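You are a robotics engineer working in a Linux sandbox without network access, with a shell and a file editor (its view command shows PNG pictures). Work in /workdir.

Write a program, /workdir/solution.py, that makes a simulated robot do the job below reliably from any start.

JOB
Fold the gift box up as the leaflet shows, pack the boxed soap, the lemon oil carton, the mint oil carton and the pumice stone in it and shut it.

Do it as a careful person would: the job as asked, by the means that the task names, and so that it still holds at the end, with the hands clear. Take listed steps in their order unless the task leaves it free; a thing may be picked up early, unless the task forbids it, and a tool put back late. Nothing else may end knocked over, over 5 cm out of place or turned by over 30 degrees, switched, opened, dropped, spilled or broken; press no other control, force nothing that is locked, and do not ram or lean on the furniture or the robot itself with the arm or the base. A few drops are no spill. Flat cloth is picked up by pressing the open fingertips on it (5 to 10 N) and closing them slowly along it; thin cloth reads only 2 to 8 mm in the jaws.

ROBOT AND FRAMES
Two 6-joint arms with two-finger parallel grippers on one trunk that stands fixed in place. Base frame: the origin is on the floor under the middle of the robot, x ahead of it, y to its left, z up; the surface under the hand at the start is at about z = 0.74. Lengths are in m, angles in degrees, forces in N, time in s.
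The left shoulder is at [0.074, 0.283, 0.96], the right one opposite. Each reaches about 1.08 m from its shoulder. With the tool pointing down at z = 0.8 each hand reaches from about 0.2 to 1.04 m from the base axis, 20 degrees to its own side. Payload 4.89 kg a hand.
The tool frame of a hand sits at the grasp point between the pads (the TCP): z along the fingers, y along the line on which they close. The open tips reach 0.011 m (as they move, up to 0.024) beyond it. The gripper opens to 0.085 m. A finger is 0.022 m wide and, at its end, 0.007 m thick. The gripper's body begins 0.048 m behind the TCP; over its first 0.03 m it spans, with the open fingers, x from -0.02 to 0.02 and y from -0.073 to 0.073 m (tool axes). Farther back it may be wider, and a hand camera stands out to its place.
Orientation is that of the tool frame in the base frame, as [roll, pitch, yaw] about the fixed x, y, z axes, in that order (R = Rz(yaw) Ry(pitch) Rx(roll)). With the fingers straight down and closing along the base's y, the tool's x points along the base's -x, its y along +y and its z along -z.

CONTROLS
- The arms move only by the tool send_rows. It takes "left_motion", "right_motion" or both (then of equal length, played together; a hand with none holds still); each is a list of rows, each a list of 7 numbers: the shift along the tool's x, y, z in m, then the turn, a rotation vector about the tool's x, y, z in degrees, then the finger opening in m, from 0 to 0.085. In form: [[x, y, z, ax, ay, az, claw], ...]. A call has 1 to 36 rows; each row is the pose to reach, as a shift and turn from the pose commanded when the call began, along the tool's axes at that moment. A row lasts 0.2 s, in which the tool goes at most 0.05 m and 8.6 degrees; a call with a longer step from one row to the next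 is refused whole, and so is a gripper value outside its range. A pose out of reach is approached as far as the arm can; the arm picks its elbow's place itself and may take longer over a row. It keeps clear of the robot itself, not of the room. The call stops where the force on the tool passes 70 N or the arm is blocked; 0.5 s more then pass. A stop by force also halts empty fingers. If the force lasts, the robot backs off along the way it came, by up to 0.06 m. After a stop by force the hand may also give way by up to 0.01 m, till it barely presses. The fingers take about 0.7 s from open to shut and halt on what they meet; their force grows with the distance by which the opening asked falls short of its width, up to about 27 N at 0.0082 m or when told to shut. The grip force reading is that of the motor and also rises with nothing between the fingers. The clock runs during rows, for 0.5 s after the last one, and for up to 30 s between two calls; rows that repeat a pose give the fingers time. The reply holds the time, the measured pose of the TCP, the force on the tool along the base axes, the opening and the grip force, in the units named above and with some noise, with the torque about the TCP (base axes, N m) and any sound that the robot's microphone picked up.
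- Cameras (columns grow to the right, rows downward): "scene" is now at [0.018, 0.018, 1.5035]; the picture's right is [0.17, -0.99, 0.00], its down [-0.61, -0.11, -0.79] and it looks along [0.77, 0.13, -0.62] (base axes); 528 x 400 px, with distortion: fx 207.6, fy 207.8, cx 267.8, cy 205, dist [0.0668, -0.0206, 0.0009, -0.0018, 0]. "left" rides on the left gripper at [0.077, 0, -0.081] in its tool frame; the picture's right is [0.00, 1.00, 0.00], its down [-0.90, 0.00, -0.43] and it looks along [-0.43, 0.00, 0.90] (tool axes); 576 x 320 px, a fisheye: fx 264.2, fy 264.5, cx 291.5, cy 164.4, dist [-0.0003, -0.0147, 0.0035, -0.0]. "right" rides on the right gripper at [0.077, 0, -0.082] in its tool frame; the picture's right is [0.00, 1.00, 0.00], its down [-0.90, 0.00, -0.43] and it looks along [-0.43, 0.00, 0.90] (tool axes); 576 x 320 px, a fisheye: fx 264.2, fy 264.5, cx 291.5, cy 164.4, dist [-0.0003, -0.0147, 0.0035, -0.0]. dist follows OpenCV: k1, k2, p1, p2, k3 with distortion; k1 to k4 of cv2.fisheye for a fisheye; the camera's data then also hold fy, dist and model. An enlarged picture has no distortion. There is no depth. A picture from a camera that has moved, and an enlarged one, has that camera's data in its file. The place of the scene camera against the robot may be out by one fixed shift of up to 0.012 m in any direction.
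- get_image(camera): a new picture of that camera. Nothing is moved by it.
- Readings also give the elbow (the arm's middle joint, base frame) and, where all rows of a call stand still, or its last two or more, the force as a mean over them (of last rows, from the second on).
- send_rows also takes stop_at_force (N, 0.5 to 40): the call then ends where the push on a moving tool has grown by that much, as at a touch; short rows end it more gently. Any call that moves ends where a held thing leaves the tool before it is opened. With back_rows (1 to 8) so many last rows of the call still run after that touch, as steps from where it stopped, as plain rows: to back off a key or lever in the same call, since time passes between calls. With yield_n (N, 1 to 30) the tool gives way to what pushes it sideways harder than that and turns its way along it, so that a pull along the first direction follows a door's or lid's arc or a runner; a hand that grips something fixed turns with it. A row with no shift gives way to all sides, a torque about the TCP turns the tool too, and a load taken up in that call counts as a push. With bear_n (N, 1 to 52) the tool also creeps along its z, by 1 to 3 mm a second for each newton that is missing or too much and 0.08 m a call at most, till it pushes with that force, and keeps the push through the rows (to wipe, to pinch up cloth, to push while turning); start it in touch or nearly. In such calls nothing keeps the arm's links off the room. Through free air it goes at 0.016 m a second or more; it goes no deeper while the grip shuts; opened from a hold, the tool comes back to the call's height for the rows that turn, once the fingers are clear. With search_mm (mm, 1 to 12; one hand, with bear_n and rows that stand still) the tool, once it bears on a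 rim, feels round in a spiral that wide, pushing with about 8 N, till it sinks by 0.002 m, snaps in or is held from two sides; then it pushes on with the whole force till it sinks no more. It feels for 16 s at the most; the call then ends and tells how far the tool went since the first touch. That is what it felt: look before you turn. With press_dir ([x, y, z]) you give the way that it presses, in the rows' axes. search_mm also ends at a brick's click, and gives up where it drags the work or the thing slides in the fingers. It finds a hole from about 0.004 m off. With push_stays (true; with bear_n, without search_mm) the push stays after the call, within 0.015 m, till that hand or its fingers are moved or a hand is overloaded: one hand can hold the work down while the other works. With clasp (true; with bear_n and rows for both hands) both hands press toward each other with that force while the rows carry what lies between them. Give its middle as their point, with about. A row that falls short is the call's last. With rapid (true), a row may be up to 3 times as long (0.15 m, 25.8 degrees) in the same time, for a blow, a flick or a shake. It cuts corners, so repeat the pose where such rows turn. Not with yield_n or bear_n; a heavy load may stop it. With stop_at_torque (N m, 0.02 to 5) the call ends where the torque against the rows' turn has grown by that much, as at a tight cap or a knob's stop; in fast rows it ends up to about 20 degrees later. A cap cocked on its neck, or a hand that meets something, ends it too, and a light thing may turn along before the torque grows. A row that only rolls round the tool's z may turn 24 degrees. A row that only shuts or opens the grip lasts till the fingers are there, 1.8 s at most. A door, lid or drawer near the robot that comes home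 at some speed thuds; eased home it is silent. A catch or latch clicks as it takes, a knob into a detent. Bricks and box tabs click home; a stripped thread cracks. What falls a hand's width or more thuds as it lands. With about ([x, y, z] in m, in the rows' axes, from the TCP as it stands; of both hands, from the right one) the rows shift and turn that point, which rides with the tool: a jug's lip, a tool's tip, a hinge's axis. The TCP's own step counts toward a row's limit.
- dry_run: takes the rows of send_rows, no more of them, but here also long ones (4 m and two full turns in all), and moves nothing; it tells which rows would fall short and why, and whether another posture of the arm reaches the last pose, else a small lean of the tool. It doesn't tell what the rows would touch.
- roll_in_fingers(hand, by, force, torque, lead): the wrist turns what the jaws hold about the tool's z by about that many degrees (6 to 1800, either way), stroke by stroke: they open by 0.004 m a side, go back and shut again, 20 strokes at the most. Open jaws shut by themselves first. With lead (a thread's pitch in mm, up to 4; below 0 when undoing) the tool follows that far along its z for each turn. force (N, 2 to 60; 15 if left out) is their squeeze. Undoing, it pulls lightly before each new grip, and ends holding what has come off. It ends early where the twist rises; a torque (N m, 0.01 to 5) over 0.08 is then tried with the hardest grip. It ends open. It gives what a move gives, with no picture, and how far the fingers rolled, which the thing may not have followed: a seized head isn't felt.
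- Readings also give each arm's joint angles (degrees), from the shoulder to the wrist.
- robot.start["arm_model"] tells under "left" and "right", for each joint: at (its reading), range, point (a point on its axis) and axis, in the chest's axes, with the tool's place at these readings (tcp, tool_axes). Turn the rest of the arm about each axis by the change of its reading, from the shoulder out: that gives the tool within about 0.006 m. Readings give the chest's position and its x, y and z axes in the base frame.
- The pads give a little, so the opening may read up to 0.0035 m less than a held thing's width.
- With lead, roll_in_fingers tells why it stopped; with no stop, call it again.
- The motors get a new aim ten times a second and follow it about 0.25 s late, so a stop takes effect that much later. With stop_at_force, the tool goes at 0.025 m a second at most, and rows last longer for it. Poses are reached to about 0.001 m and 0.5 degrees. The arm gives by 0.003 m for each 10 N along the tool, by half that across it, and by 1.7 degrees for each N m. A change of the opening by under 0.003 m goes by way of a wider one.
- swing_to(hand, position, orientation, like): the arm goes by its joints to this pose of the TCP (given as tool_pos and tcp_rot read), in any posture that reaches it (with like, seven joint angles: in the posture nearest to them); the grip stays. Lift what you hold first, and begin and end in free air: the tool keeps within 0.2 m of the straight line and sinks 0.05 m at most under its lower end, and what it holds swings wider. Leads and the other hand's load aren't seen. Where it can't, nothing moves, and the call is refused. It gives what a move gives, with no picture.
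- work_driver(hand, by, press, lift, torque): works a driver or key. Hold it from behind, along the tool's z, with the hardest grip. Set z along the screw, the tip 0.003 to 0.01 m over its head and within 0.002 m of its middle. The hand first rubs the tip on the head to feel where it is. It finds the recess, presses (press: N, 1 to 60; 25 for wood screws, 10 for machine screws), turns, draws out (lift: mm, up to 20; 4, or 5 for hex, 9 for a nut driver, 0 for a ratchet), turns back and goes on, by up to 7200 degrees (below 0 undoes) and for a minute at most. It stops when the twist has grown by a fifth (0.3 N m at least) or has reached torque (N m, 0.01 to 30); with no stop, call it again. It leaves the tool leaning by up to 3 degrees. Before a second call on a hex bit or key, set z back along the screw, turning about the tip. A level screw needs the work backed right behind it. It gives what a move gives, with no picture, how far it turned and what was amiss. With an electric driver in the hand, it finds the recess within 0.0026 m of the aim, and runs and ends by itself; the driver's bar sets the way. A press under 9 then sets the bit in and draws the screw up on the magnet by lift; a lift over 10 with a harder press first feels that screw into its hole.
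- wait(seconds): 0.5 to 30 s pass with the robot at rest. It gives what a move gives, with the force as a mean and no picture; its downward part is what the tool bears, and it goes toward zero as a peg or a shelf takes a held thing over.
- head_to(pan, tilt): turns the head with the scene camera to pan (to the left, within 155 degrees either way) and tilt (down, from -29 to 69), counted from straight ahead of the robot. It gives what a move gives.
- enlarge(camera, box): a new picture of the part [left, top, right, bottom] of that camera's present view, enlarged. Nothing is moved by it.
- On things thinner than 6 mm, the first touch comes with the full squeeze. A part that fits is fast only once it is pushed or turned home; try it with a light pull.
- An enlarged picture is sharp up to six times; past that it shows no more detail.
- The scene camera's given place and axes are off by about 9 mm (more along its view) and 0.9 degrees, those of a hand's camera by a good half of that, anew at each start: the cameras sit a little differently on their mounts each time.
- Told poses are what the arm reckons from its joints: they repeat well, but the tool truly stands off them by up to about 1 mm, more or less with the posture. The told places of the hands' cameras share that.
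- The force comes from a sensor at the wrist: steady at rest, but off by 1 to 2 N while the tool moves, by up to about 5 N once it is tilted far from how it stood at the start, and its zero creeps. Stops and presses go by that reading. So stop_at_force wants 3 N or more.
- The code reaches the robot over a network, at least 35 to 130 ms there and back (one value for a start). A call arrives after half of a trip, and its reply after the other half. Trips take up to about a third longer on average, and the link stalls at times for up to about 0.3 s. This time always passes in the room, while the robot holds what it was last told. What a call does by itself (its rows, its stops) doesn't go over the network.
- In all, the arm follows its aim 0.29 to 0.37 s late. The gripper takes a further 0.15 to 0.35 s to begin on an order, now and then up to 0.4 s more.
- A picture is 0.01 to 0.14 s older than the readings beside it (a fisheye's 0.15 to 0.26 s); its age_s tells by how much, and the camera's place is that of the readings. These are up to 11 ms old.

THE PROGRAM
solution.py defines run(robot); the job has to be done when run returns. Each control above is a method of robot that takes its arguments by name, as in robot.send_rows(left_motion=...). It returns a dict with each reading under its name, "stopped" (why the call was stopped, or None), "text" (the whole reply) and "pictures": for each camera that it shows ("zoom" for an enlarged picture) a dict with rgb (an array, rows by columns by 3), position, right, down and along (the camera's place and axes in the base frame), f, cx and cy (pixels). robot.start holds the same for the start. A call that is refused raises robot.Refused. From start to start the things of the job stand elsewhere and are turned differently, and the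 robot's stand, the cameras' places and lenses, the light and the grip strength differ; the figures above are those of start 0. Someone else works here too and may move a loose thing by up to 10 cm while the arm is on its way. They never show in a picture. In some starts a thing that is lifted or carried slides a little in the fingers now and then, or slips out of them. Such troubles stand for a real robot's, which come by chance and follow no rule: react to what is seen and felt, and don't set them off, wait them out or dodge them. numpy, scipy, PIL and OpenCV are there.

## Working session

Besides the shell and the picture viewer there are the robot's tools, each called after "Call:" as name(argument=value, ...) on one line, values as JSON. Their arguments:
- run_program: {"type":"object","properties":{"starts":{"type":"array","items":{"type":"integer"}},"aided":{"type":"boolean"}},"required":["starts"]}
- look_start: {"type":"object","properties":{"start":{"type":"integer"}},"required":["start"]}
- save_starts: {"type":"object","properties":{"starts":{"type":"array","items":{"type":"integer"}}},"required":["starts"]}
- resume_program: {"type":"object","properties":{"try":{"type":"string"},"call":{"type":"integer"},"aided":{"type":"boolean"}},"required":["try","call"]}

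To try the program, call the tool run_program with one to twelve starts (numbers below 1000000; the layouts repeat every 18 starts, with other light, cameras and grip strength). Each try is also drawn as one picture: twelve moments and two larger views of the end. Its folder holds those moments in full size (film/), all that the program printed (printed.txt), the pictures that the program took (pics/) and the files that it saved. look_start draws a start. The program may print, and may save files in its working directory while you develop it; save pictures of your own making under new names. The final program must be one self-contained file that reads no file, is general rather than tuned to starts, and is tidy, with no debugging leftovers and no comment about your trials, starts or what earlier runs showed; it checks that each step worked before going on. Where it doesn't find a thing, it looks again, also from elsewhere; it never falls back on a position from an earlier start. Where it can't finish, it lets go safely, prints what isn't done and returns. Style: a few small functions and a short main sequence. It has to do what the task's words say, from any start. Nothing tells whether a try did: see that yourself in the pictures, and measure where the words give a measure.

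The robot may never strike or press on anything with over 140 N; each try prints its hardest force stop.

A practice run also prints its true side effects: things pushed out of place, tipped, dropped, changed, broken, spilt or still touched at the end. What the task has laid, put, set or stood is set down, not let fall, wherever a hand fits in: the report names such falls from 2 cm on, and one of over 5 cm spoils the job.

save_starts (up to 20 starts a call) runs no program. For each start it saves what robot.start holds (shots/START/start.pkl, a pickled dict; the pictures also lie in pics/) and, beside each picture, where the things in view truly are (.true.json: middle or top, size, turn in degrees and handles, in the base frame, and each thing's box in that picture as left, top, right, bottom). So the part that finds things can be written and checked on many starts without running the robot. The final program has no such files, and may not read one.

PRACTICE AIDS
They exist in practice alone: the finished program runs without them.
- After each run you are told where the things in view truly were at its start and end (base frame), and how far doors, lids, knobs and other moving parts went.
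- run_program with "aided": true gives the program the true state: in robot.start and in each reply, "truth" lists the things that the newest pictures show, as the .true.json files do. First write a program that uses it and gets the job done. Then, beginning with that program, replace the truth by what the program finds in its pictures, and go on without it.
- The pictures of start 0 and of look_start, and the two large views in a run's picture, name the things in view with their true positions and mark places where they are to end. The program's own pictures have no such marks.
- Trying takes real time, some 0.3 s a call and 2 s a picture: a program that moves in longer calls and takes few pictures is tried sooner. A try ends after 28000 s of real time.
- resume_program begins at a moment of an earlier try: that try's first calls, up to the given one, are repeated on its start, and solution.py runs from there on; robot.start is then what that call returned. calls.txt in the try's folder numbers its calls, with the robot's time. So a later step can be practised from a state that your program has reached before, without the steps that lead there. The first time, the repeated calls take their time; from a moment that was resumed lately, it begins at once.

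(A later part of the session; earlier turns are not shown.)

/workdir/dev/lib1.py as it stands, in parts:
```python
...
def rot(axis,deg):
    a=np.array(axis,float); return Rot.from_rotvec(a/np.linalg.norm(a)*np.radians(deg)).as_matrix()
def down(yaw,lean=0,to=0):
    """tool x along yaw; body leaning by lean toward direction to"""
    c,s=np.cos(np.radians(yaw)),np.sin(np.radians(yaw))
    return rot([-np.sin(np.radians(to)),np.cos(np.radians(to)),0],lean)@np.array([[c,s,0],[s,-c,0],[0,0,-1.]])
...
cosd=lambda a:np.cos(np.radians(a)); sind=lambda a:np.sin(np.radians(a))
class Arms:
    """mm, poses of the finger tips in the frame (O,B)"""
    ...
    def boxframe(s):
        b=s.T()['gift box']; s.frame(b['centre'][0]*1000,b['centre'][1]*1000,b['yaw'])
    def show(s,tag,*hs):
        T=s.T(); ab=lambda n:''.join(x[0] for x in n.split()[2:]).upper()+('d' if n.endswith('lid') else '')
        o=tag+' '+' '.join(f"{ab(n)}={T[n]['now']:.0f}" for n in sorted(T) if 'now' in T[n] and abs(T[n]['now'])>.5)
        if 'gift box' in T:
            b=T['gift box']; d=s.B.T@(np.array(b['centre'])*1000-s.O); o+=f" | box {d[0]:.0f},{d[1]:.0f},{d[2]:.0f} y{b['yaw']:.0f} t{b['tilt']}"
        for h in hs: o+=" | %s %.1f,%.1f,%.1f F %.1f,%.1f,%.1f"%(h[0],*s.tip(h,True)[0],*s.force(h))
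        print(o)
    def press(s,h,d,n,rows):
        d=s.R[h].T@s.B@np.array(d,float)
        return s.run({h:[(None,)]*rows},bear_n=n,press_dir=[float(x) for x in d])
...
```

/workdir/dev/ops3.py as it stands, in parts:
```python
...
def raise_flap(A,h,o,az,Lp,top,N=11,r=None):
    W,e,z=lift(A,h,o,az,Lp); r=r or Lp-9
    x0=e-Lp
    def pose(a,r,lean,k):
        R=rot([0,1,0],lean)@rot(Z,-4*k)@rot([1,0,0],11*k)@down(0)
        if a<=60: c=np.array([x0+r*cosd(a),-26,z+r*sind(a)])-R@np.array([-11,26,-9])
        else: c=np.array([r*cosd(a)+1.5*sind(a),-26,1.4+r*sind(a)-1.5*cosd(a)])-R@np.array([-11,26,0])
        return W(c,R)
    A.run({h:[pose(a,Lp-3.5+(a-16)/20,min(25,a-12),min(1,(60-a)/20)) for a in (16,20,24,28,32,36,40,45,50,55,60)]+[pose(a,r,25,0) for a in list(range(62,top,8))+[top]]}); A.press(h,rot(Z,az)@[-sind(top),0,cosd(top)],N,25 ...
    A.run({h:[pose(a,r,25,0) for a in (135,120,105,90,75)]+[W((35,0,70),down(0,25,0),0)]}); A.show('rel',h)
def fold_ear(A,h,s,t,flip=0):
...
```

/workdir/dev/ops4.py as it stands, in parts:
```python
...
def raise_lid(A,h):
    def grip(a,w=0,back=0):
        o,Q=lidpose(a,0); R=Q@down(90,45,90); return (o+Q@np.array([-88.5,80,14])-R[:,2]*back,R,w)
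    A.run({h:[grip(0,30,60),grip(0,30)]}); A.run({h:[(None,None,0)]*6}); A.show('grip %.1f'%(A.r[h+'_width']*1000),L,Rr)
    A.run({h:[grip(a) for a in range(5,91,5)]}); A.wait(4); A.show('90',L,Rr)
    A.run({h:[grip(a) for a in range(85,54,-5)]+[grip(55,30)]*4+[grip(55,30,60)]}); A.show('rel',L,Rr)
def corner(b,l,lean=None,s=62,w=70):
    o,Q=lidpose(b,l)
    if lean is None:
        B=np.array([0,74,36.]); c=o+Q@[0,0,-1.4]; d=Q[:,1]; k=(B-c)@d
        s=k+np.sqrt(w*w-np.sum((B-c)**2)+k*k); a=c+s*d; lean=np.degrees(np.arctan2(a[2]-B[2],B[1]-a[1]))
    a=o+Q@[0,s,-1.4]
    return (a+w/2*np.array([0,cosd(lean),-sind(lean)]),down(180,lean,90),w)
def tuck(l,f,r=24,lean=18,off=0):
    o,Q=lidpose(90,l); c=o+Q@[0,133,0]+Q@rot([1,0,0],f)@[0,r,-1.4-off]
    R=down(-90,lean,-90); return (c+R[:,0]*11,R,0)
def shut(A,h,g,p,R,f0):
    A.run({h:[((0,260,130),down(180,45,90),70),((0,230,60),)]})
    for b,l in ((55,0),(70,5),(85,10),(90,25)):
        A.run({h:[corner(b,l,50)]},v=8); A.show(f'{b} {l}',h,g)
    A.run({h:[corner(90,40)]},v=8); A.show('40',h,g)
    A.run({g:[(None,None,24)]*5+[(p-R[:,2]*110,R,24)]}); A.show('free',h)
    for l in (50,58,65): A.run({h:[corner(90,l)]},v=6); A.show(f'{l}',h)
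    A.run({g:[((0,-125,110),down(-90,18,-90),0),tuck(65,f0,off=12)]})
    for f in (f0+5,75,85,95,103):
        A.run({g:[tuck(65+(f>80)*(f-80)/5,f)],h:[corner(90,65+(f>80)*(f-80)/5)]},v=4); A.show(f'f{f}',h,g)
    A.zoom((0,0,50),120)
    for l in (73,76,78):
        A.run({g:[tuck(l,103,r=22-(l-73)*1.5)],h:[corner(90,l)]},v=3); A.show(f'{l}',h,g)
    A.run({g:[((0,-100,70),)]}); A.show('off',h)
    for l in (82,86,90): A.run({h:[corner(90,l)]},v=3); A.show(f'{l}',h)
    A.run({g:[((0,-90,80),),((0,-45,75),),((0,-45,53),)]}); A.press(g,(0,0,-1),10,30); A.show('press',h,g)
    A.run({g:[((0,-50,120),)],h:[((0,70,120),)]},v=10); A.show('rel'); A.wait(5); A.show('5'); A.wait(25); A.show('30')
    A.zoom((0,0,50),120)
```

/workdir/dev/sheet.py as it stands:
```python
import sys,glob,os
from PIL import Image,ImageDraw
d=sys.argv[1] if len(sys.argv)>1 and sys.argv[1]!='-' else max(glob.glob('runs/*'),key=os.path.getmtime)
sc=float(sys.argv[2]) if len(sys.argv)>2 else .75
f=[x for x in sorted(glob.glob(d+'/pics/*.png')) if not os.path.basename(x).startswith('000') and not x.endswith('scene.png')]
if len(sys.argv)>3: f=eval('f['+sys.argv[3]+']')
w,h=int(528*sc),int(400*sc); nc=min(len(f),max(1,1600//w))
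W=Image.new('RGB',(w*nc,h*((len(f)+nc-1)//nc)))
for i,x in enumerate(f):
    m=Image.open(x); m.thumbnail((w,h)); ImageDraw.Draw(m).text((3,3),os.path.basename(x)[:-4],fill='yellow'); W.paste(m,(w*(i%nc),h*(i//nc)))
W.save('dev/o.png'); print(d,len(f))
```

View /workdir/dev/o.png

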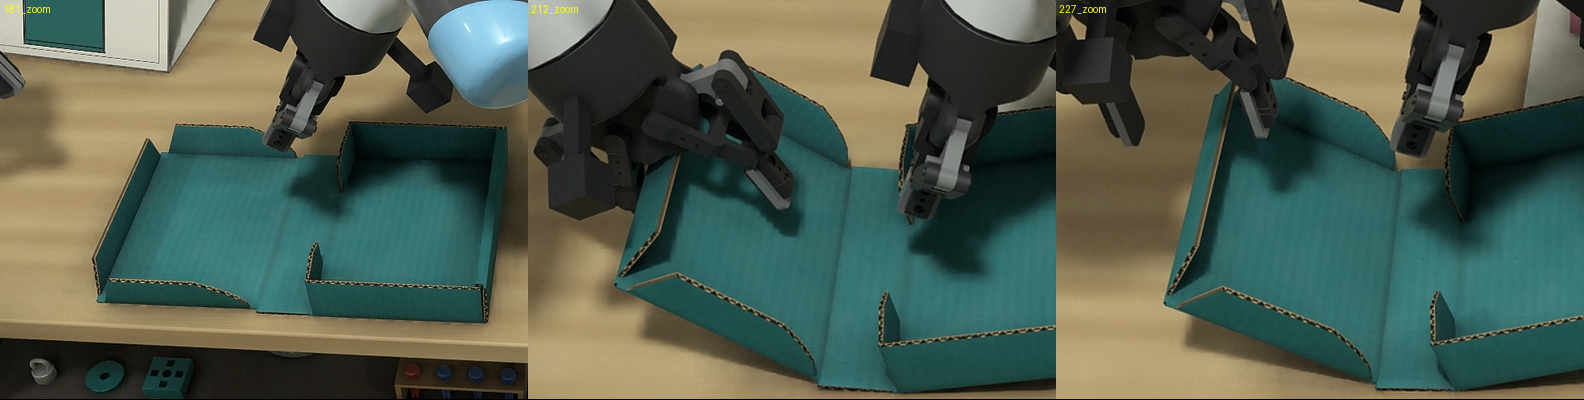

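```bash
cd /workdir; sed -n '138,152p' runs/038_start13/calls.txt | tr '\n' ';'; python3 - <<'EOF'
s=open('dev/ops4.py').read()
a=s.index("    A.run({h:[((0,260,130)"); b=s.index("    A.run({h:[corner(90,40)]}")
s=s[:a]+"""    A.run({h:[((0,310,120),down(180,60,90),70),((0,290,68),),((0,225,62),)]})
    for b,l,s,lean in ((50,0,115,60),(70,3,110,58),(88,6,100,55),(90,15,75,52),(90,25,62,50)):
        A.run({h:[corner(b,l,lean,s)]},v=8); A.show(f'{b} {l}',h,g)
"""+s[b:]
open('dev/ops4.py','w').write(s)
EOF
cat > dev/m3.py <<'EOF'
def run(robot):
    A=Arms(robot); A.w[L]=30; A.w[Rr]=0; A.boxframe(); A.show('s',L,Rr)
    R=down(-90,40,-90); d=R[:,2]; p=np.array([91.5,5,24])
    shut(A,L,Rr,p,R,70)
EOF
cat dev/lib1.py dev/ops3.py dev/ops4.py dev/m3.py > solution.py
```

```text
138 345.4 s send_rows;139 347.9 s send_rows;140 353.1 s send_rows;141 356.7 s send_rows;142 359.3 s send_rows;143 361.9 s send_rows;144 366.2 s send_rows;145 370.8 s wait;146 374.6 s send_rows;147 377.6 s send_rows;148 380.5 s send_rows;149 383.3 s send_rows;150 385.2 s send_rows;151 387.6 s send_rows;152 389.9 s send_rows;
```

Call:
resume_program(try="038_start13", call=147, aided=true)

```text
start 13: the program ran to its end; ended at 456 s after 32 calls; force stops 0; side effects: bath box lid is still touched; picture: runs/039_start13/film.png
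truly, at the start (base frame, m): gift box middle [0.739, 0.205, 0.741], turned -79.0 degrees; boxed soap middle [0.951, -0.003, 0.762], turned -88.0 degrees; gift box inside top [0.74, 0.205, 0.743], turned -79.0 degrees; lemon oil carton middle [0.837, 0.001, 0.764], turned -8.0 degrees; mint oil carton middle [0.833, -0.094, 0.764], turned 3.0 degrees; pumice stone middle [0.948, -0.113, 0.76], turned -12.0 degrees; gift box inner wall middle [0.599, 0.178, 0.741], turned to -0.0 degrees (shut 90.0, open 0.0); gift box wall top middle [0.623, 0.183, 0.741], turned to -0.0 degrees (shut 90.0, open 0.0); gift box left front ear middle [0.624, 0.298, 0.741], turned to -0.0 degrees (shut 90.0, open 0.0); goods board middle [0.89, -0.051, 0.744], turned -92.0 degrees; gift box front wall middle [0.647, 0.187, 0.741], turned to -0.0 degrees (shut 90.0, open 0.0); gift box right front ear middle [0.666, 0.076, 0.741], turned to -0.0 degrees (shut 90.0, open 0.0); gift box right side middle [0.76, 0.094, 0.741], turned to 0.0 degrees (shut 90.0, open 0.0); gift box left side middle [0.717, 0.316, 0.741], turned to 0.0 degrees (shut 90.0, open 0.0); gift box right back ear middle [0.851, 0.111, 0.741], turned to 0.0 degrees (shut 90.0, open 0.0)
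truly, at the end (base frame, m): gift box middle [0.687, 0.122, 0.741], turned 9.0 degrees; boxed soap middle [0.951, -0.004, 0.762], turned -87.0 degrees; gift box inside top [0.687, 0.123, 0.743], turned 9.0 degrees; lemon oil carton middle [0.836, -0.001, 0.764], turned -7.0 degrees; mint oil carton middle [0.834, -0.095, 0.764], turned 4.0 degrees; pumice stone middle [0.948, -0.113, 0.76], turned -11.0 degrees; gift box lid flap middle [0.681, 0.159, 0.905], turned to 91.1 degrees (shut 90.0, open 0.0); gift box lid middle [0.676, 0.192, 0.845], turned to 38.6 degrees (shut 90.0, open 0.0); gift box right lid wing middle [0.766, 0.19, 0.844], turned to 85.8 degrees (shut 90.0, open 0.0); gift box wall top middle [0.697, 0.054, 0.785], turned to 85.6 degrees (shut 90.0, open 0.0); gift box left lid wing middle [0.59, 0.163, 0.844], turned to 81.3 degrees (shut 90.0, open 0.0); gift box back wall middle [0.675, 0.201, 0.761], turned to 66.4 degrees (shut 90.0, open 0.0); gift box inner wall middle [0.697, 0.058, 0.764], turned to 93.4 degrees (shut 90.0, open 0.0); gift box right back ear middle [0.743, 0.2, 0.763], turned to 87.8 degrees (shut 90.0, open 0.0); gift box front wall middle [0.698, 0.051, 0.763], turned to 89.3 degrees (shut 90.0, open 0.0); gift box left front ear middle [0.633, 0.044, 0.764], turned to 89.5 degrees (shut 90.0, open 0.0)
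truly, parts that move: gift box inner wall turns from 90 (shut) to 0 (open) degrees: -0 at the start, -0 to 93.4 on the way, 93.4 at the end; gift box wall top turns from 90 (shut) to 0 (open) degrees: -0 at the start, -0 to 85.6 on the way, 85.6 at the end; gift box left front ear turns from 90 (shut) to 0 (open) degrees: -0 at the start, -0 to 89.5 on the way, 89.5 at the end; gift box front wall turns from 90 (shut) to 0 (open) degrees: -0 at the start, -0 to 89.3 on the way, 89.3 at the end; gift box right front ear turns from 90 (shut) to 0 (open) degrees: -0 at the start, -0 to -0 on the way, -0 at the end; gift box right side turns from 90 (shut) to 0 (open) degrees: 0 at the start, 0 to 90.1 on the way, 89.6 at the end; gift box left side turns from 90 (shut) to 0 (open) degrees: 0 at the start, 0 to 88.8 on the way, 88.8 at the end; gift box right back ear turns from 90 (shut) to 0 (open) degrees: 0 at the start, 0 to 90.2 on the way, 87.8 at the end
81 Ld=27 LF=74 RBE=90 RLW=86 RS=90 WT=86 | box -1,-39,1 y6 t0 | l -0.4,46.7,58.0 F 0.7,2.5,1.8
65 BW=91 FW=89 IW=93 LBE=90 LLW=81 Ld=37 LF=74 RBE=90 RLW=86 RS=90 WT=86 | box -1,-40,1 y7 t0 | l -0.1,44.6,55.1 F 0.4,3.0,2.1
f75 BW=91 FW=89 IW=93 LBE=90 LLW=81 LS=89 Ld=37 LF=96 RBE=90 RLW=86 WT=86 | box -1,-40,1 y7 t0 | l -0.3,44.4,55.1 F -1.3,2.5,3.0 | r 0.5,-76.1,79.8 F 0.6,-3.1,-0.5
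f75 BW=91 FW=89 IW=93 LBE=90 LLW=81 LS=89 Ld=37 LF=96 RBE=90 RLW=86 WT=86 | box -1,-40,1 y7 t0 | l -0.3,44.4,55.0 F -0.8,2.7,2.7 | r 0.4,-76.2,79.7 F 0.4,-3.1,-0.7
f85 BW=91 FW=89 IW=93 LBE=90 LLW=81 LS=89 Ld=37 LF=106 RBE=90 RLW=86 WT=86 | box -1,-40,1 y7 t0 | l -0.4,43.9,54.9 F 0.2,2.3,3.1 | r 0.2,-73.3,74.9 F -0.2,-2.8,-1.0
f95 BW=91 FW=89 IW=93 LBE=90 LLW=81 LS=89 Ld=39 LF=115 RBE=90 RLW=86 WT=86 | box -1,-40,1 y7 t0 | l -0.2,43.8,54.9 F -0.6,3.0,4.7 | r 0.1,-70.7,68.1 F 0.0,-3.0,-0.2
f103 BW=91 FW=89 IW=93 LBE=90 LLW=81 LS=89 Ld=41 LF=123 RBE=90 RLW=86 WT=86 | box -1,-40,1 y7 t0 | l 0.2,43.7,54.8 F -1.6,3.0,6.7 | r -0.2,-68.0,63.6 F 0.3,-3.6,-1.2
73 BW=91 FW=89 IW=93 LBE=90 LFE=90 LLW=82 Ld=45 LF=129 RBE=90 RLW=86 WT=86 | box -1,-40,1 y7 t0 | l 0.8,42.1,54.0 F -2.4,2.3,9.3 | r -0.5,-69.4,57.7 F 0.1,-3.2,-1.2
76 BW=91 FW=89 IW=93 LBE=90 LFE=90 LLW=84 Ld=47 LF=132 RBE=90 RLW=86 WT=86 | box -1,-40,1 y7 t0 | l 1.2,41.4,54.2 F -1.1,2.2,11.7 | r 0.1,-70.1,55.4 F -0.5,-3.9,-1.4
78 BW=91 FW=89 IW=93 LBE=90 LFE=90 LLW=85 Ld=48 LF=134 RBE=90 RLW=86 WT=86 | box -1,-40,1 y7 t0 | l 1.1,40.7,51.7 F 0.2,1.8,7.9 | r 0.1,-70.0,54.0 F 1.1,-2.9,-0.4
off BW=91 FW=89 IW=93 LBE=90 LFE=90 LLW=84 Ld=48 LF=91 RBE=90 RLW=86 WT=86 | box -1,-40,1 y7 t0 | l 0.2,40.8,49.3 F 0.2,1.4,4.9
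82 BW=91 FW=89 IW=93 LBE=90 LFE=90 LLW=86 Ld=50 LF=91 RBE=90 RLW=87 WT=86 | box -1,-40,1 y7 t0 | l 0.9,40.3,47.5 F 1.4,1.4,4.6
86 BW=91 FW=89 IW=93 LBE=90 LFE=90 LLW=86 Ld=52 LF=91 RBE=90 RLW=87 WT=86 | box -1,-40,1 y7 t0 | l 0.4,39.3,45.4 F 0.4,1.2,5.1
90 BW=91 FW=89 IW=93 LBE=90 LFE=90 LLW=86 Ld=52 LF=91 RBE=90 RLW=87 WT=86 | box -1,-40,1 y7 t0 | l 0.7,38.8,42.8 F -1.5,2.4,6.6
press BW=78 FW=89 IW=93 LBE=88 LFE=90 LLW=86 Ld=62 LF=150 RBE=89 RLW=87 WT=86 | box 0,-39,1 y6 t0 | l 1.4,47.3,45.2 F -1.3,28.2,9.7 | r 3.3,-52.5,50.4 F 0.9,-30.7,10.7
rel BW=66 FW=89 IW=93 LFE=90 LLW=81 Ld=38 LF=91 RBE=88 RLW=86 RS=90 WT=86 | box -4,-44,1 y9 t0
5 BW=66 FW=89 IW=93 LFE=90 LLW=81 Ld=39 LF=91 RBE=88 RLW=86 RS=90 WT=86 | box -4,-44,1 y9 t0
30 BW=66 FW=89 IW=93 LFE=90 LLW=81 Ld=39 LF=91 RBE=88 RLW=86 RS=90 WT=86 | box -4,-44,1 y9 t0
```

```bash
cd /workdir; cat runs/039_start13/printed.txt | cut -c1-200 | head -14; python3 dev/sheet.py runs/039_start13 1.0 -2:
```

```text
s BW=39 FW=89 IW=93 LBE=86 LLW=81 LS=89 RBE=87 RLW=86 RS=90 WT=86 | box 0,0,2 y0 t0 | l -200.6,299.1,200.0 F 0.3,-0.3,-0.2 | r 91.6,5.1,24.3 F 0.7,-3.6,-1.5
50 0 BW=52 FW=89 IW=93 LBE=86 LLW=81 Ld=1 LF=73 RBE=87 RLW=86 RS=90 WT=86 | box 0,0,2 y0 t0 | l 0.1,192.6,90.9 F 0.6,1.3,-1.4 | r 91.6,4.9,24.4 F 1.0,-3.6,-1.1
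70 3 BW=70 FW=89 IW=93 LBE=88 LLW=81 Ld=4 LF=73 RBE=88 RLW=86 RS=90 WT=86 | box 0,0,2 y0 t0 | l -0.3,138.7,116.5 F 0.2,1.6,-1.2 | r 91.7,4.8,24.3 F 0.8,-3.7,-0.7
88 6 BW=88 FW=89 IW=93 LBE=89 LLW=81 Ld=7 LF=73 RBE=89 RLW=86 RS=90 WT=86 | box 0,0,2 y0 t0 | l 0.0,88.1,115.5 F 0.3,1.2,-0.7 | r 91.7,4.8,24.4 F 0.3,-4.2,-1.6
90 15 BW=91 FW=89 IW=93 LBE=90 LLW=81 Ld=14 LF=73 RBE=90 RLW=86 RS=90 WT=86 | box 0,-1,2 y0 t0 | l 0.1,76.1,90.0 F 0.8,2.8,1.4 | r 91.5,4.7,24.1 F -0.3,-5.6,-0.9
90 25 BW=91 FW=89 IW=93 LBE=90 LLW=81 Ld=24 LF=74 RBE=90 RLW=86 RS=90 WT=86 | box 0,-1,2 y0 t0 | l 0.4,70.2,74.6 F 0.8,2.2,1.4 | r 91.5,4.7,24.1 F 0.4,-4.4,-0.9
40 BW=91 FW=89 IW=93 LBE=90 LLW=81 Ld=37 LF=74 RBE=90 RLW=86 RS=90 WT=86 | box 0,-1,2 y1 t0 | l 0.3,54.7,65.1 F 0.1,4.7,1.8 | r 91.8,4.1,23.8 F 0.9,-6.0,-0.5
free BW=83 FW=89 IW=93 LBE=89 LLW=81 Ld=21 LF=74 RBE=89 RLW=86 RS=90 WT=86 | box 0,-37,2 y5 t0 | l 0.3,53.2,64.1 F 0.2,1.5,-0.8
50 BW=89 FW=89 IW=93 LBE=90 LLW=81 Ld=21 LF=74 RBE=90 RLW=86 RS=90 WT=86 | box 0,-38,1 y6 t0 | l 0.4,49.1,60.2 F -0.4,1.3,-0.3
58 BW=91 FW=89 IW=93 LBE=90 LLW=81 Ld=27 LF=74 RBE=90 RLW=86 RS=90 WT=86 | box -1,-39,1 y6 t0 | l -0.4,46.7,58.0 F 0.7,2.5,1.8
65 BW=91 FW=89 IW=93 LBE=90 LLW=81 Ld=37 LF=74 RBE=90 RLW=86 RS=90 WT=86 | box -1,-40,1 y7 t0 | l -0.1,44.6,55.1 F 0.4,3.0,2.1
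f75 BW=91 FW=89 IW=93 LBE=90 LLW=81 LS=89 Ld=37 LF=96 RBE=90 RLW=86 WT=86 | box -1,-40,1 y7 t0 | l -0.3,44.4,55.1 F -1.3,2.5,3.0 | r 0.5,-76.1,79.8 F 0.6,-3.1,-0.5
f75 BW=91 FW=89 IW=93 LBE=90 LLW=81 LS=89 Ld=37 LF=96 RBE=90 RLW=86 WT=86 | box -1,-40,1 y7 t0 | l -0.3,44.4,55.0 F -0.8,2.7,2.7 | r 0.4,-76.2,79.7 F 0.4,-3.1,-0.7
f85 BW=91 FW=89 IW=93 LBE=90 LLW=81 LS=89 Ld=37 LF=106 RBE=90 RLW=86 WT=86 | box -1,-40,1 y7 t0 | l -0.4,43.9,54.9 F 0.2,2.3,3.1 | r 0.2,-73.3,74.9 F -0.2,-2.8,-1.0
runs/039_start13 2
```

View /workdir/dev/o.png

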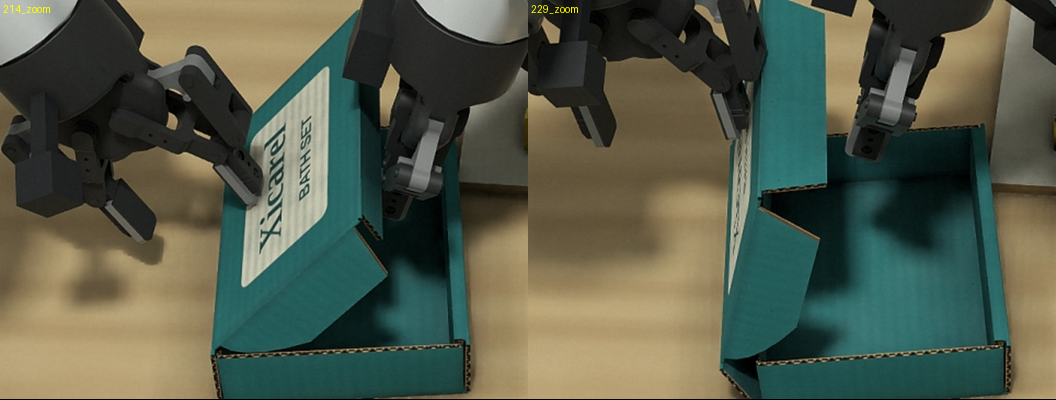

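```bash
cd /workdir; python3 - <<'EOF'
s=open('dev/ops4.py').read()
s=s.replace("""    A.run({h:[((0,310,120),down(180,60,90),70)""","""    Rs=down(-90,35,-90)
    A.run({g:[(None,None,24)]*5+[(p-R[:,2]*110,R,24),((0,-105,90),Rs,0),((0,-95,32),),(np.array([0,-74,38])+Rs[:,0]*11,)]})
    A.run({h:[((0,310,120),down(180,60,90),70)""")
s=s.replace("""    A.run({g:[(None,None,24)]*5+[(p-R[:,2]*110,R,24)]}); A.show('free',h)\n""","")
s=s.replace("A.run({g:[((0,-125,110),down(-90,18,-90),0),tuck(65,f0,off=12)]})","A.run({g:[((0,-105,40),),((0,-105,80),down(-90,18,-90),0),tuck(65,f0,off=12)]}); A.show('pre',h,g)")
open('dev/ops4.py','w').write(s)
EOF
cat dev/lib1.py dev/ops3.py dev/ops4.py dev/m3.py > solution.py
```

```text
(no output)
```

Call:
resume_program(try="038_start13", call=147, aided=true)

```text
start 13: the program ran to its end; ended at 456 s after 32 calls; force stops 0; side effects: none; picture: runs/040_start13/film.png
truly, at the start (base frame, m): gift box middle [0.739, 0.205, 0.741], turned -79.0 degrees; boxed soap middle [0.951, -0.003, 0.762], turned -88.0 degrees; gift box inside top [0.74, 0.205, 0.743], turned -79.0 degrees; lemon oil carton middle [0.837, 0.001, 0.764], turned -8.0 degrees; mint oil carton middle [0.833, -0.094, 0.764], turned 3.0 degrees; pumice stone middle [0.948, -0.113, 0.76], turned -12.0 degrees; gift box inner wall middle [0.599, 0.178, 0.741], turned to -0.0 degrees (shut 90.0, open 0.0); gift box wall top middle [0.623, 0.183, 0.741], turned to -0.0 degrees (shut 90.0, open 0.0); gift box left front ear middle [0.624, 0.298, 0.741], turned to -0.0 degrees (shut 90.0, open 0.0); goods board middle [0.89, -0.051, 0.744], turned -92.0 degrees; gift box front wall middle [0.647, 0.187, 0.741], turned to -0.0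 degrees (shut 90.0, open 0.0); gift box right front ear middle [0.666, 0.076, 0.741], turned to -0.0 degrees (shut 90.0, open 0.0); gift box right side middle [0.76, 0.094, 0.741], turned to 0.0 degrees (shut 90.0, open 0.0); gift box left side middle [0.717, 0.316, 0.741], turned to 0.0 degrees (shut 90.0, open 0.0); gift box right back ear middle [0.851, 0.111, 0.741], turned to 0.0 degrees (shut 90.0, open 0.0)
truly, at the end (base frame, m): gift box middle [0.692, 0.159, 0.741], turned 0.0 degrees; boxed soap middle [0.951, -0.003, 0.762], turned -88.0 degrees; gift box inside top [0.692, 0.161, 0.743], turned 0.0 degrees; lemon oil carton middle [0.837, 0.001, 0.764], turned -8.0 degrees; mint oil carton middle [0.833, -0.094, 0.764], turned 3.0 degrees; pumice stone middle [0.948, -0.113, 0.76], turned -12.0 degrees; gift box lid flap middle [0.691, 0.124, 0.852], turned to 90.7 degrees (shut 90.0, open 0.0); gift box lid middle [0.692, 0.187, 0.825], turned to 62.9 degrees (shut 90.0, open 0.0); gift box wall top middle [0.691, 0.091, 0.785], turned to 85.6 degrees (shut 90.0, open 0.0); gift box back wall middle [0.692, 0.235, 0.763], turned to 79.1 degrees (shut 90.0, open 0.0); gift box inner wall middle [0.691, 0.095, 0.764], turned to 93.4 degrees (shut 90.0, open 0.0); gift box front wall middle [0.691, 0.088, 0.763], turned to 89.3 degrees (shut 90.0, open 0.0); gift box left lid wing middle [0.604, 0.175, 0.814], turned to 86.8 degrees (shut 90.0, open 0.0); gift box right lid wing middle [0.779, 0.174, 0.814], turned to 87.2 degrees (shut 90.0, open 0.0); gift box left back ear middle [0.624, 0.228, 0.763], turned to 88.7 degrees (shut 90.0, open 0.0); gift box right back ear middle [0.759, 0.228, 0.763], turned to 88.8 degrees (shut 90.0, open 0.0)
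truly, parts that move: gift box inner wall turns from 90 (shut) to 0 (open) degrees: -0 at the start, -0 to 93.4 on the way, 93.4 at the end; gift box wall top turns from 90 (shut) to 0 (open) degrees: -0 at the start, -0 to 85.6 on the way, 85.6 at the end; gift box left front ear turns from 90 (shut) to 0 (open) degrees: -0 at the start, -0 to 89.6 on the way, 89.5 at the end; gift box front wall turns from 90 (shut) to 0 (open) degrees: -0 at the start, -0 to 89.4 on the way, 89.3 at the end; gift box right front ear turns from 90 (shut) to 0 (open) degrees: -0 at the start, -0 to -0 on the way, -0 at the end; gift box right side turns from 90 (shut) to 0 (open) degrees: 0 at the start, 0 to 89.8 on the way, 89.8 at the end; gift box left side turns from 90 (shut) to 0 (open) degrees: 0 at the start, 0 to 89.4 on the way, 89.4 at the end; gift box right back ear turns from 90 (shut) to 0 (open) degrees: 0 at the start, 0 to 90.1 on the way, 88.8 at the end
4,54.0 F 0.1,2.3,1.5
pre BW=91 FW=89 IW=93 LBE=90 LFE=90 LLW=86 Ld=63 LF=74 RBE=90 RLW=87 WT=86 | box 0,-4,1 y0 t0 | l 0.3,43.9,54.4 F 0.2,-0.1,1.5 | r -0.1,-85.8,89.7 F 0.2,-2.2,-0.7
f75 BW=91 FW=89 IW=93 LBE=90 LFE=90 LLW=86 Ld=63 LF=84 RBE=90 RLW=87 WT=86 | box 0,-4,1 y0 t0 | l 0.2,43.9,54.3 F 0.7,0.3,0.8 | r 0.2,-76.4,79.5 F -0.8,-1.9,-0.1
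f75 BW=91 FW=89 IW=93 LBE=90 LFE=90 LLW=86 Ld=63 LF=86 RBE=90 RLW=87 WT=86 | box 0,-4,1 y0 t0 | l 0.3,43.9,54.3 F 0.3,0.4,0.5 | r 0.2,-75.6,79.8 F -0.6,-2.5,-0.3
f85 BW=90 FW=89 IW=93 LBE=90 LFE=90 LLW=86 Ld=64 LF=94 RBE=90 RLW=87 WT=86 | box 0,-4,1 y0 t0 | l -0.5,43.8,54.0 F 1.1,0.4,1.1 | r 0.2,-73.9,74.9 F 0.5,-1.6,-0.6
f95 BW=91 FW=89 IW=93 LBE=90 LFE=90 LLW=86 Ld=66 LF=105 RBE=90 RLW=87 WT=86 | box 0,-4,1 y0 t0 | l -0.6,43.4,53.1 F 0.0,1.0,0.3 | r 0.1,-70.3,68.5 F 0.3,-2.9,-0.4
f103 BW=91 FW=89 IW=93 LBE=90 LFE=90 LLW=87 Ld=68 LF=111 RBE=90 RLW=87 WT=86 | box 0,-4,1 y0 t0 | l -0.4,42.5,52.3 F -0.1,1.6,0.6 | r -0.3,-68.3,63.5 F 0.3,-3.0,0.5
73 BW=91 FW=89 IW=93 LBE=90 LFE=90 LLW=87 LS=89 Ld=70 LF=112 RBE=90 RLW=87 WT=86 | box 1,-4,1 y0 t0 | l 0.3,42.4,51.2 F -1.5,2.1,3.0 | r 0.0,-68.5,57.3 F -0.2,-2.7,-0.6
76 BW=91 FW=89 IW=93 LBE=90 LFE=90 LLW=87 LS=89 Ld=73 LF=112 RBE=90 RLW=87 WT=86 | box 1,-4,1 y0 t0 | l 0.4,41.5,50.0 F -0.3,1.9,3.0 | r 0.1,-69.8,55.3 F 0.7,-2.8,-0.4
78 BW=91 FW=89 IW=93 LBE=90 LFE=90 LLW=87 LS=89 Ld=75 LF=113 RBE=90 RLW=87 WT=86 | box 1,-4,1 y0 t0 | l 0.2,41.1,49.5 F -0.2,1.8,4.6 | r -0.2,-70.0,53.8 F 0.2,-3.3,0.1
off BW=91 FW=89 IW=93 LBE=90 LFE=90 LLW=87 LS=89 Ld=76 LF=97 RBE=90 RLW=87 WT=86 | box 1,-4,1 y0 t0 | l 0.4,40.8,48.0 F -0.1,0.8,1.7
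82 BW=90 FW=89 IW=93 LBE=90 LFE=90 LLW=87 LS=89 Ld=81 LF=96 RBE=90 RLW=87 WT=86 | box 1,-5,1 y0 t0 | l 0.5,40.1,45.4 F 0.4,-0.5,2.3
86 BW=90 FW=89 IW=93 LBE=90 LFE=90 LLW=87 LS=89 Ld=85 LF=94 RBE=90 RLW=87 WT=86 | box 1,-6,1 y0 t0 | l 0.3,39.7,43.3 F -0.1,-0.5,1.9
90 BW=90 FW=89 IW=93 LBE=90 LFE=90 LLW=87 LS=89 Ld=89 LF=91 RBE=90 RLW=88 WT=86 | box 1,-6,1 y0 t0 | l 0.4,39.0,41.3 F 0.3,0.2,2.2
press BW=91 FW=89 IW=93 LBE=90 LFE=90 LLW=88 LS=89 Ld=92 LF=90 RBE=90 RLW=88 WT=86 | box 1,-6,1 y0 t0 | l 0.1,39.1,40.5 F 0.8,0.1,-0.3 | r 0.2,-44.8,42.8 F -1.4,-0.7,10.2
rel BW=82 FW=89 IW=93 LBE=89 LFE=90 LLW=87 LS=89 Ld=66 LF=91 RBE=89 RLW=87 WT=86 | box 1,-7,1 y0 t0
5 BW=79 FW=89 IW=93 LBE=89 LFE=90 LLW=87 LS=89 Ld=63 LF=91 RBE=89 RLW=87 WT=86 | box 1,-7,1 y0 t0
30 BW=79 FW=89 IW=93 LBE=89 LFE=90 LLW=87 LS=89 Ld=63 LF=91 RBE=89 RLW=87 WT=86 | box 1,-7,1 y0 t0
```

```bash
cd /workdir; cat runs/040_start13/printed.txt | cut -c1-200 | head -11; python3 dev/sheet.py runs/040_start13 1.0 -2:
```

```text
s BW=39 FW=89 IW=93 LBE=86 LFE=90 LS=89 RBE=87 RLW=86 RS=90 WT=86 | box 0,0,2 y0 t0 | l -200.6,299.1,200.0 F 0.3,-0.3,-0.2 | r 91.6,5.1,24.3 F 0.7,-3.6,-1.5
50 0 BW=51 FW=89 IW=93 LFE=90 LLW=81 LS=89 Ld=1 LF=73 RLW=86 RS=90 WT=86 | box 0,-1,2 y0 t0 | l -0.6,192.3,90.8 F 0.6,1.6,-0.9 | r -0.6,-83.1,31.4 F 0.8,-3.5,-1.1
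70 3 BW=70 FW=89 IW=93 LFE=90 LLW=81 LS=89 Ld=4 LF=73 RLW=86 RS=90 WT=86 | box 0,-1,3 y0 t1 | l -0.3,138.6,116.8 F 0.5,1.0,-0.6 | r -0.6,-83.2,31.5 F 0.6,-4.1,-0.8
88 6 BW=88 FW=89 IW=93 LBE=89 LFE=90 LLW=81 Ld=7 LF=73 RBE=89 RLW=86 WT=86 | box 0,-1,2 y0 t0 | l -0.1,87.9,115.0 F 0.5,2.1,-0.5 | r -0.6,-83.2,31.5 F 0.3,-3.5,-0.8
90 15 BW=91 FW=89 IW=93 LBE=90 LFE=90 LLW=81 Ld=14 LF=73 RBE=90 RLW=86 WT=86 | box 0,-1,2 y0 t0 | l 0.1,76.1,89.9 F 0.5,2.5,0.8 | r -0.4,-83.6,31.5 F -0.2,-5.2,-1.0
90 25 BW=91 FW=89 IW=93 LBE=90 LFE=90 LLW=81 Ld=23 LF=74 RBE=90 RLW=86 WT=86 | box 0,-1,1 y0 t0 | l 0.3,70.0,74.3 F 0.7,2.1,1.6 | r -0.4,-83.5,31.6 F -0.6,-5.3,-1.5
40 BW=91 FW=89 IW=93 LBE=90 LFE=90 LLW=81 Ld=38 LF=74 RBE=90 RLW=86 WT=86 | box 0,-1,2 y0 t0 | l 0.1,53.9,64.2 F -0.1,3.4,0.3 | r -0.4,-83.6,31.6 F -0.2,-5.4,-0.7
50 BW=91 FW=89 IW=93 LBE=90 LFE=90 LLW=84 Ld=47 LF=74 RBE=90 RLW=86 WT=86 | box 0,-2,1 y0 t0 | l 0.5,50.0,61.1 F 0.8,3.2,1.3
58 BW=91 FW=89 IW=93 LBE=90 LFE=90 LLW=86 Ld=56 LF=74 RBE=90 RLW=87 WT=86 | box 0,-1,1 y0 t0 | l 0.4,47.0,57.2 F 0.0,2.9,0.9
65 BW=91 FW=89 IW=93 LBE=90 LFE=90 LLW=86 Ld=64 LF=74 RBE=90 RLW=87 WT=86 | box 0,-1,1 y0 t0 | l 0.3,44.4,54.0 F 0.1,2.3,1.5
pre BW=91 FW=89 IW=93 LBE=90 LFE=90 LLW=86 Ld=63 LF=74 RBE=90 RLW=87 WT=86 | box 0,-4,1 y0 t0 | l 0.3,43.9,54.4 F 0.2,-0.1,1.5 | r -0.1,-85.8,89.7 F 0.2,-2.2,-0.7
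runs/040_start13 2
```

View /workdir/dev/o.png

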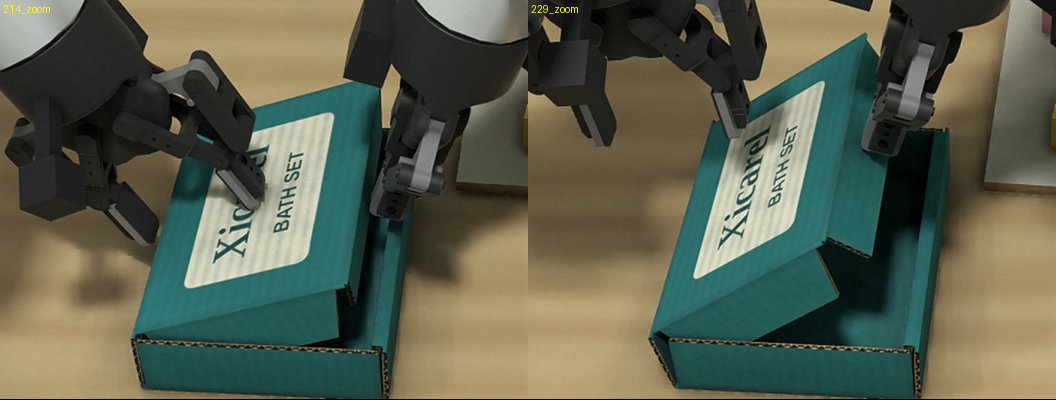

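```bash
cd /workdir
python3 - <<'EOF'
s=open('dev/ops3.py').read()
s=s.replace("A.press(h,rot(Z,az)@[-sind(top),0,cosd(top)],N,25); A.show('top',h)","N and A.press(h,rot(Z,az)@[-sind(top),0,cosd(top)],N,25); A.show('top',h)").replace("for a in (135,120,105,90,75)]","for a in (135,120,105,90,75,60) if a<top+1]")
open('dev/ops3.py','w').write(s)
EOF
cat > dev/m3.py <<'EOF'
def run(robot):
    A=Arms(robot); A.w[L]=40; A.w[Rr]=0; A.boxframe(); A.show('s',L,Rr)
    raise_flap(A,L,(0,247.5,0),90,34.5,95,0)
    A.run({L:[((0,300,150),)],Rr:[((0,100,120),)]}); A.boxframe()
    R=down(-90,40,-90); d=R[:,2]; p=np.array([91.5,5,24])
    A.run({Rr:[((40,0,130),),(p-d*90,R,24),(p,R,24)]}); A.run({Rr:[(None,None,0)]*6}); A.show('pinch %.1f'%(A.r['right_width']*1000),Rr)
    A.run({L:[((-87,300,120),down(90,45,90),30)]})
    raise_lid(A,L)
    A.run({L:[((-200,130,230),down(90)),((-200,300,200),down(135))]})
    shut(A,L,Rr,p,R,50)
EOF
cat dev/lib1.py dev/ops3.py dev/ops4.py dev/m3.py > solution.py
```

```text
(no output)
```

Call:
resume_program(try="032_start13", call=126, aided=true)

```text
start 13: the program ran to its end; ended at 443 s after 49 calls; force stops 0; side effects: bath box flap is still touched; picture: runs/041_start13/film.png
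truly, at the start (base frame, m): gift box middle [0.739, 0.205, 0.741], turned -79.0 degrees; boxed soap middle [0.951, -0.003, 0.762], turned -88.0 degrees; gift box inside top [0.74, 0.205, 0.743], turned -79.0 degrees; lemon oil carton middle [0.837, 0.001, 0.764], turned -8.0 degrees; mint oil carton middle [0.833, -0.094, 0.764], turned 3.0 degrees; pumice stone middle [0.948, -0.113, 0.76], turned -12.0 degrees; gift box inner wall middle [0.599, 0.178, 0.741], turned to -0.0 degrees (shut 90.0, open 0.0); gift box wall top middle [0.623, 0.183, 0.741], turned to -0.0 degrees (shut 90.0, open 0.0); gift box left front ear middle [0.624, 0.298, 0.741], turned to -0.0 degrees (shut 90.0, open 0.0); goods board middle [0.89, -0.051, 0.744], turned -92.0 degrees; gift box front wall middle [0.647, 0.187, 0.741], turned to -0.0 degrees (shut 90.0, open 0.0); gift box right front ear middle [0.666, 0.076, 0.741], turned to -0.0 degrees (shut 90.0, open 0.0); gift box right side middle [0.76, 0.094, 0.741], turned to 0.0 degrees (shut 90.0, open 0.0); gift box left side middle [0.717, 0.316, 0.741], turned to 0.0 degrees (shut 90.0, open 0.0); gift box right back ear middle [0.851, 0.111, 0.741], turned to 0.0 degrees (shut 90.0, open 0.0)
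truly, at the end (base frame, m): gift box middle [0.691, 0.157, 0.741], turned 0.0 degrees; boxed soap middle [0.951, -0.003, 0.762], turned -88.0 degrees; gift box inside top [0.691, 0.159, 0.743], turned 0.0 degrees; lemon oil carton middle [0.837, 0.001, 0.764], turned -8.0 degrees; mint oil carton middle [0.833, -0.094, 0.764], turned 3.0 degrees; pumice stone middle [0.948, -0.113, 0.76], turned -12.0 degrees; gift box lid flap middle [0.691, 0.101, 0.85], turned to 23.4 degrees (shut 90.0, open 0.0); gift box lid middle [0.691, 0.176, 0.817], turned to 68.0 degrees (shut 90.0, open 0.0); gift box wall top middle [0.691, 0.089, 0.785], turned to 85.6 degrees (shut 90.0, open 0.0); gift box back wall middle [0.691, 0.231, 0.763], turned to 83.0 degrees (shut 90.0, open 0.0); gift box inner wall middle [0.691, 0.093, 0.764], turned to 93.4 degrees (shut 90.0, open 0.0); gift box front wall middle [0.691, 0.085, 0.763], turned to 89.3 degrees (shut 90.0, open 0.0); gift box left lid wing middle [0.603, 0.166, 0.804], turned to 86.4 degrees (shut 90.0, open 0.0); gift box right lid wing middle [0.779, 0.165, 0.804], turned to 87.1 degrees (shut 90.0, open 0.0); gift box left back ear middle [0.623, 0.226, 0.763], turned to 88.9 degrees (shut 90.0, open 0.0); gift box right back ear middle [0.758, 0.226, 0.763], turned to 89.0 degrees (shut 90.0, open 0.0)
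truly, parts that move: gift box inner wall turns from 90 (shut) to 0 (open) degrees: -0 at the start, -0 to 109.3 on the way, 93.4 at the end; gift box wall top turns from 90 (shut) to 0 (open) degrees: -0 at the start, -0 to 97.6 on the way, 85.6 at the end; gift box left front ear turns from 90 (shut) to 0 (open) degrees: -0 at the start, -24.1 to 146.5 on the way, 89.5 at the end; gift box front wall turns from 90 (shut) to 0 (open) degrees: -0 at the start, -0 to 92.4 on the way, 89.3 at the end; gift box right front ear turns from 90 (shut) to 0 (open) degrees: -0 at the start, -22.4 to 147.6 on the way, 89.5 at the end; gift box right side turns from 90 (shut) to 0 (open) degrees: 0 at the start, 0 to 144.3 on the way, 89.7 at the end; gift box left side turns from 90 (shut) to 0 (open) degrees: 0 at the start, 0 to 144.9 on the way, 88.8 at the end; gift box right back ear turns from 90 (shut) to 0 (open) degrees: 0 at the start, -22.4 to 149.7 on the way, 89 at the end
W=89 IW=93 LBE=90 LFE=90 Ld=63 LF=43 RBE=90 RFE=90 WT=86 | box -1,-1,1 y0 t0 | l -0.5,44.5,54.3 F 0.7,2.6,1.3
pre BW=86 FW=89 IW=93 LBE=89 LLW=86 Ld=65 LF=41 RBE=89 RLW=87 WT=86 | box 0,-3,1 y0 t0 | l 0.1,45.5,57.2 F -1.4,3.2,7.7 | r 0.8,-88.9,98.8 F 1.4,-7.1,-2.0
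f55 BW=83 FW=89 IW=93 LBE=89 LLW=86 Ld=69 LF=58 RBE=89 RLW=87 WT=86 | box 0,-2,2 y0 t0 | l 0.3,44.8,56.4 F -1.5,3.3,7.4 | r 0.9,-82.8,86.9 F 1.1,-7.2,-1.6
f75 BW=83 FW=89 IW=93 LBE=89 LLW=86 Ld=69 LF=72 RBE=89 RLW=87 WT=86 | box 0,-2,1 y0 t0 | l 0.6,45.3,56.6 F 1.1,5.1,6.8 | r 1.0,-78.1,79.4 F 0.2,-7.2,-2.0
f85 BW=83 FW=89 IW=93 LBE=89 Ld=69 LF=80 RBE=89 RFE=90 RLW=87 WT=86 | box 0,-2,1 y0 t0 | l 0.7,44.9,56.5 F -1.8,6.0,6.1 | r 1.0,-75.1,74.6 F 0.3,-6.7,-2.8
f95 BW=84 FW=89 IW=93 LBE=89 LFE=90 Ld=70 LF=88 RBE=89 RFE=90 WT=86 | box 0,-2,1 y0 t0 | l 0.4,44.3,56.0 F 0.1,4.4,6.5 | r 0.9,-72.6,67.6 F -0.8,-7.7,-2.7
f103 BW=84 FW=89 IW=93 LBE=89 LFE=90 Ld=72 LF=94 RBE=89 RFE=90 WT=86 | box 0,-2,1 y0 t0 | l 0.4,43.7,55.1 F 0.1,4.5,6.9 | r 0.9,-70.3,62.5 F 0.0,-6.8,-3.2
73 BW=84 FW=89 IW=93 LBE=89 LFE=90 Ld=74 LF=95 RBE=89 RFE=90 WT=86 | box 0,-2,1 y0 t0 | l 0.5,42.7,53.8 F -0.3,4.1,8.6 | r 0.7,-70.8,56.8 F -0.7,-6.0,-4.4
76 BW=85 FW=89 IW=93 LBE=89 LFE=90 Ld=75 LF=95 RBE=89 RFE=90 WT=86 | box 0,-2,1 y0 t0 | l 0.7,42.1,53.2 F -1.3,4.0,10.1 | r 0.8,-71.7,54.1 F 0.1,-6.0,-4.6
78 BW=86 FW=89 IW=93 LBE=89 LFE=90 Ld=78 LF=94 RBE=89 RFE=90 WT=86 | box 0,-2,1 y0 t0 | l 0.5,41.5,50.1 F -0.4,2.8,5.9 | r 0.2,-71.5,54.5 F 0.8,-5.0,-1.2
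STOP stopped in row 2 (left hand): the held thing left the tool; the commanded pose is now the measured one
off BW=90 FW=89 IW=93 LBE=90 LFE=90 Ld=76 LF=53 RBE=90 RFE=90 WT=86 | box 0,-7,1 y0 t0 | l 0.0,40.4,47.7 F 0.2,1.3,0.2
82 BW=90 FW=89 IW=93 LBE=90 LFE=90 Ld=80 LF=53 RBE=90 RFE=90 WT=86 | box 0,-7,1 y0 t0 | l 0.3,39.8,46.2 F 0.7,-0.3,1.9
86 BW=91 FW=89 IW=93 LBE=90 LFE=90 Ld=84 LF=46 RBE=90 RFE=90 WT=86 | box 0,-7,1 y0 t0 | l 0.2,39.5,43.9 F 0.5,0.7,2.9
90 BW=91 FW=89 IW=93 LBE=90 LFE=90 Ld=86 LF=35 RBE=90 RFE=90 WT=86 | box 0,-7,1 y0 t0 | l 0.2,38.4,44.2 F -1.0,0.0,7.3
press BW=90 FW=89 IW=93 LBE=90 LFE=90 Ld=89 LF=5 RBE=90 RFE=90 WT=86 | box 0,-7,1 y0 t0 | l 0.1,38.9,42.2 F 0.4,0.5,3.9 | r 0.2,-44.5,52.1 F -3.1,-3.1,10.9
rel BW=83 FW=89 IW=93 LBE=89 LLW=86 Ld=68 LF=23 RBE=89 RLW=87 WT=86 | box 0,-9,1 y0 t0
5 BW=83 FW=89 IW=93 LBE=89 LLW=86 Ld=68 LF=23 RBE=89 RLW=87 WT=86 | box 0,-9,1 y0 t0
30 BW=83 FW=89 IW=93 LBE=89 LLW=86 Ld=68 LF=23 RBE=89 RLW=87 WT=86 | box 0,-9,1 y0 t0
```

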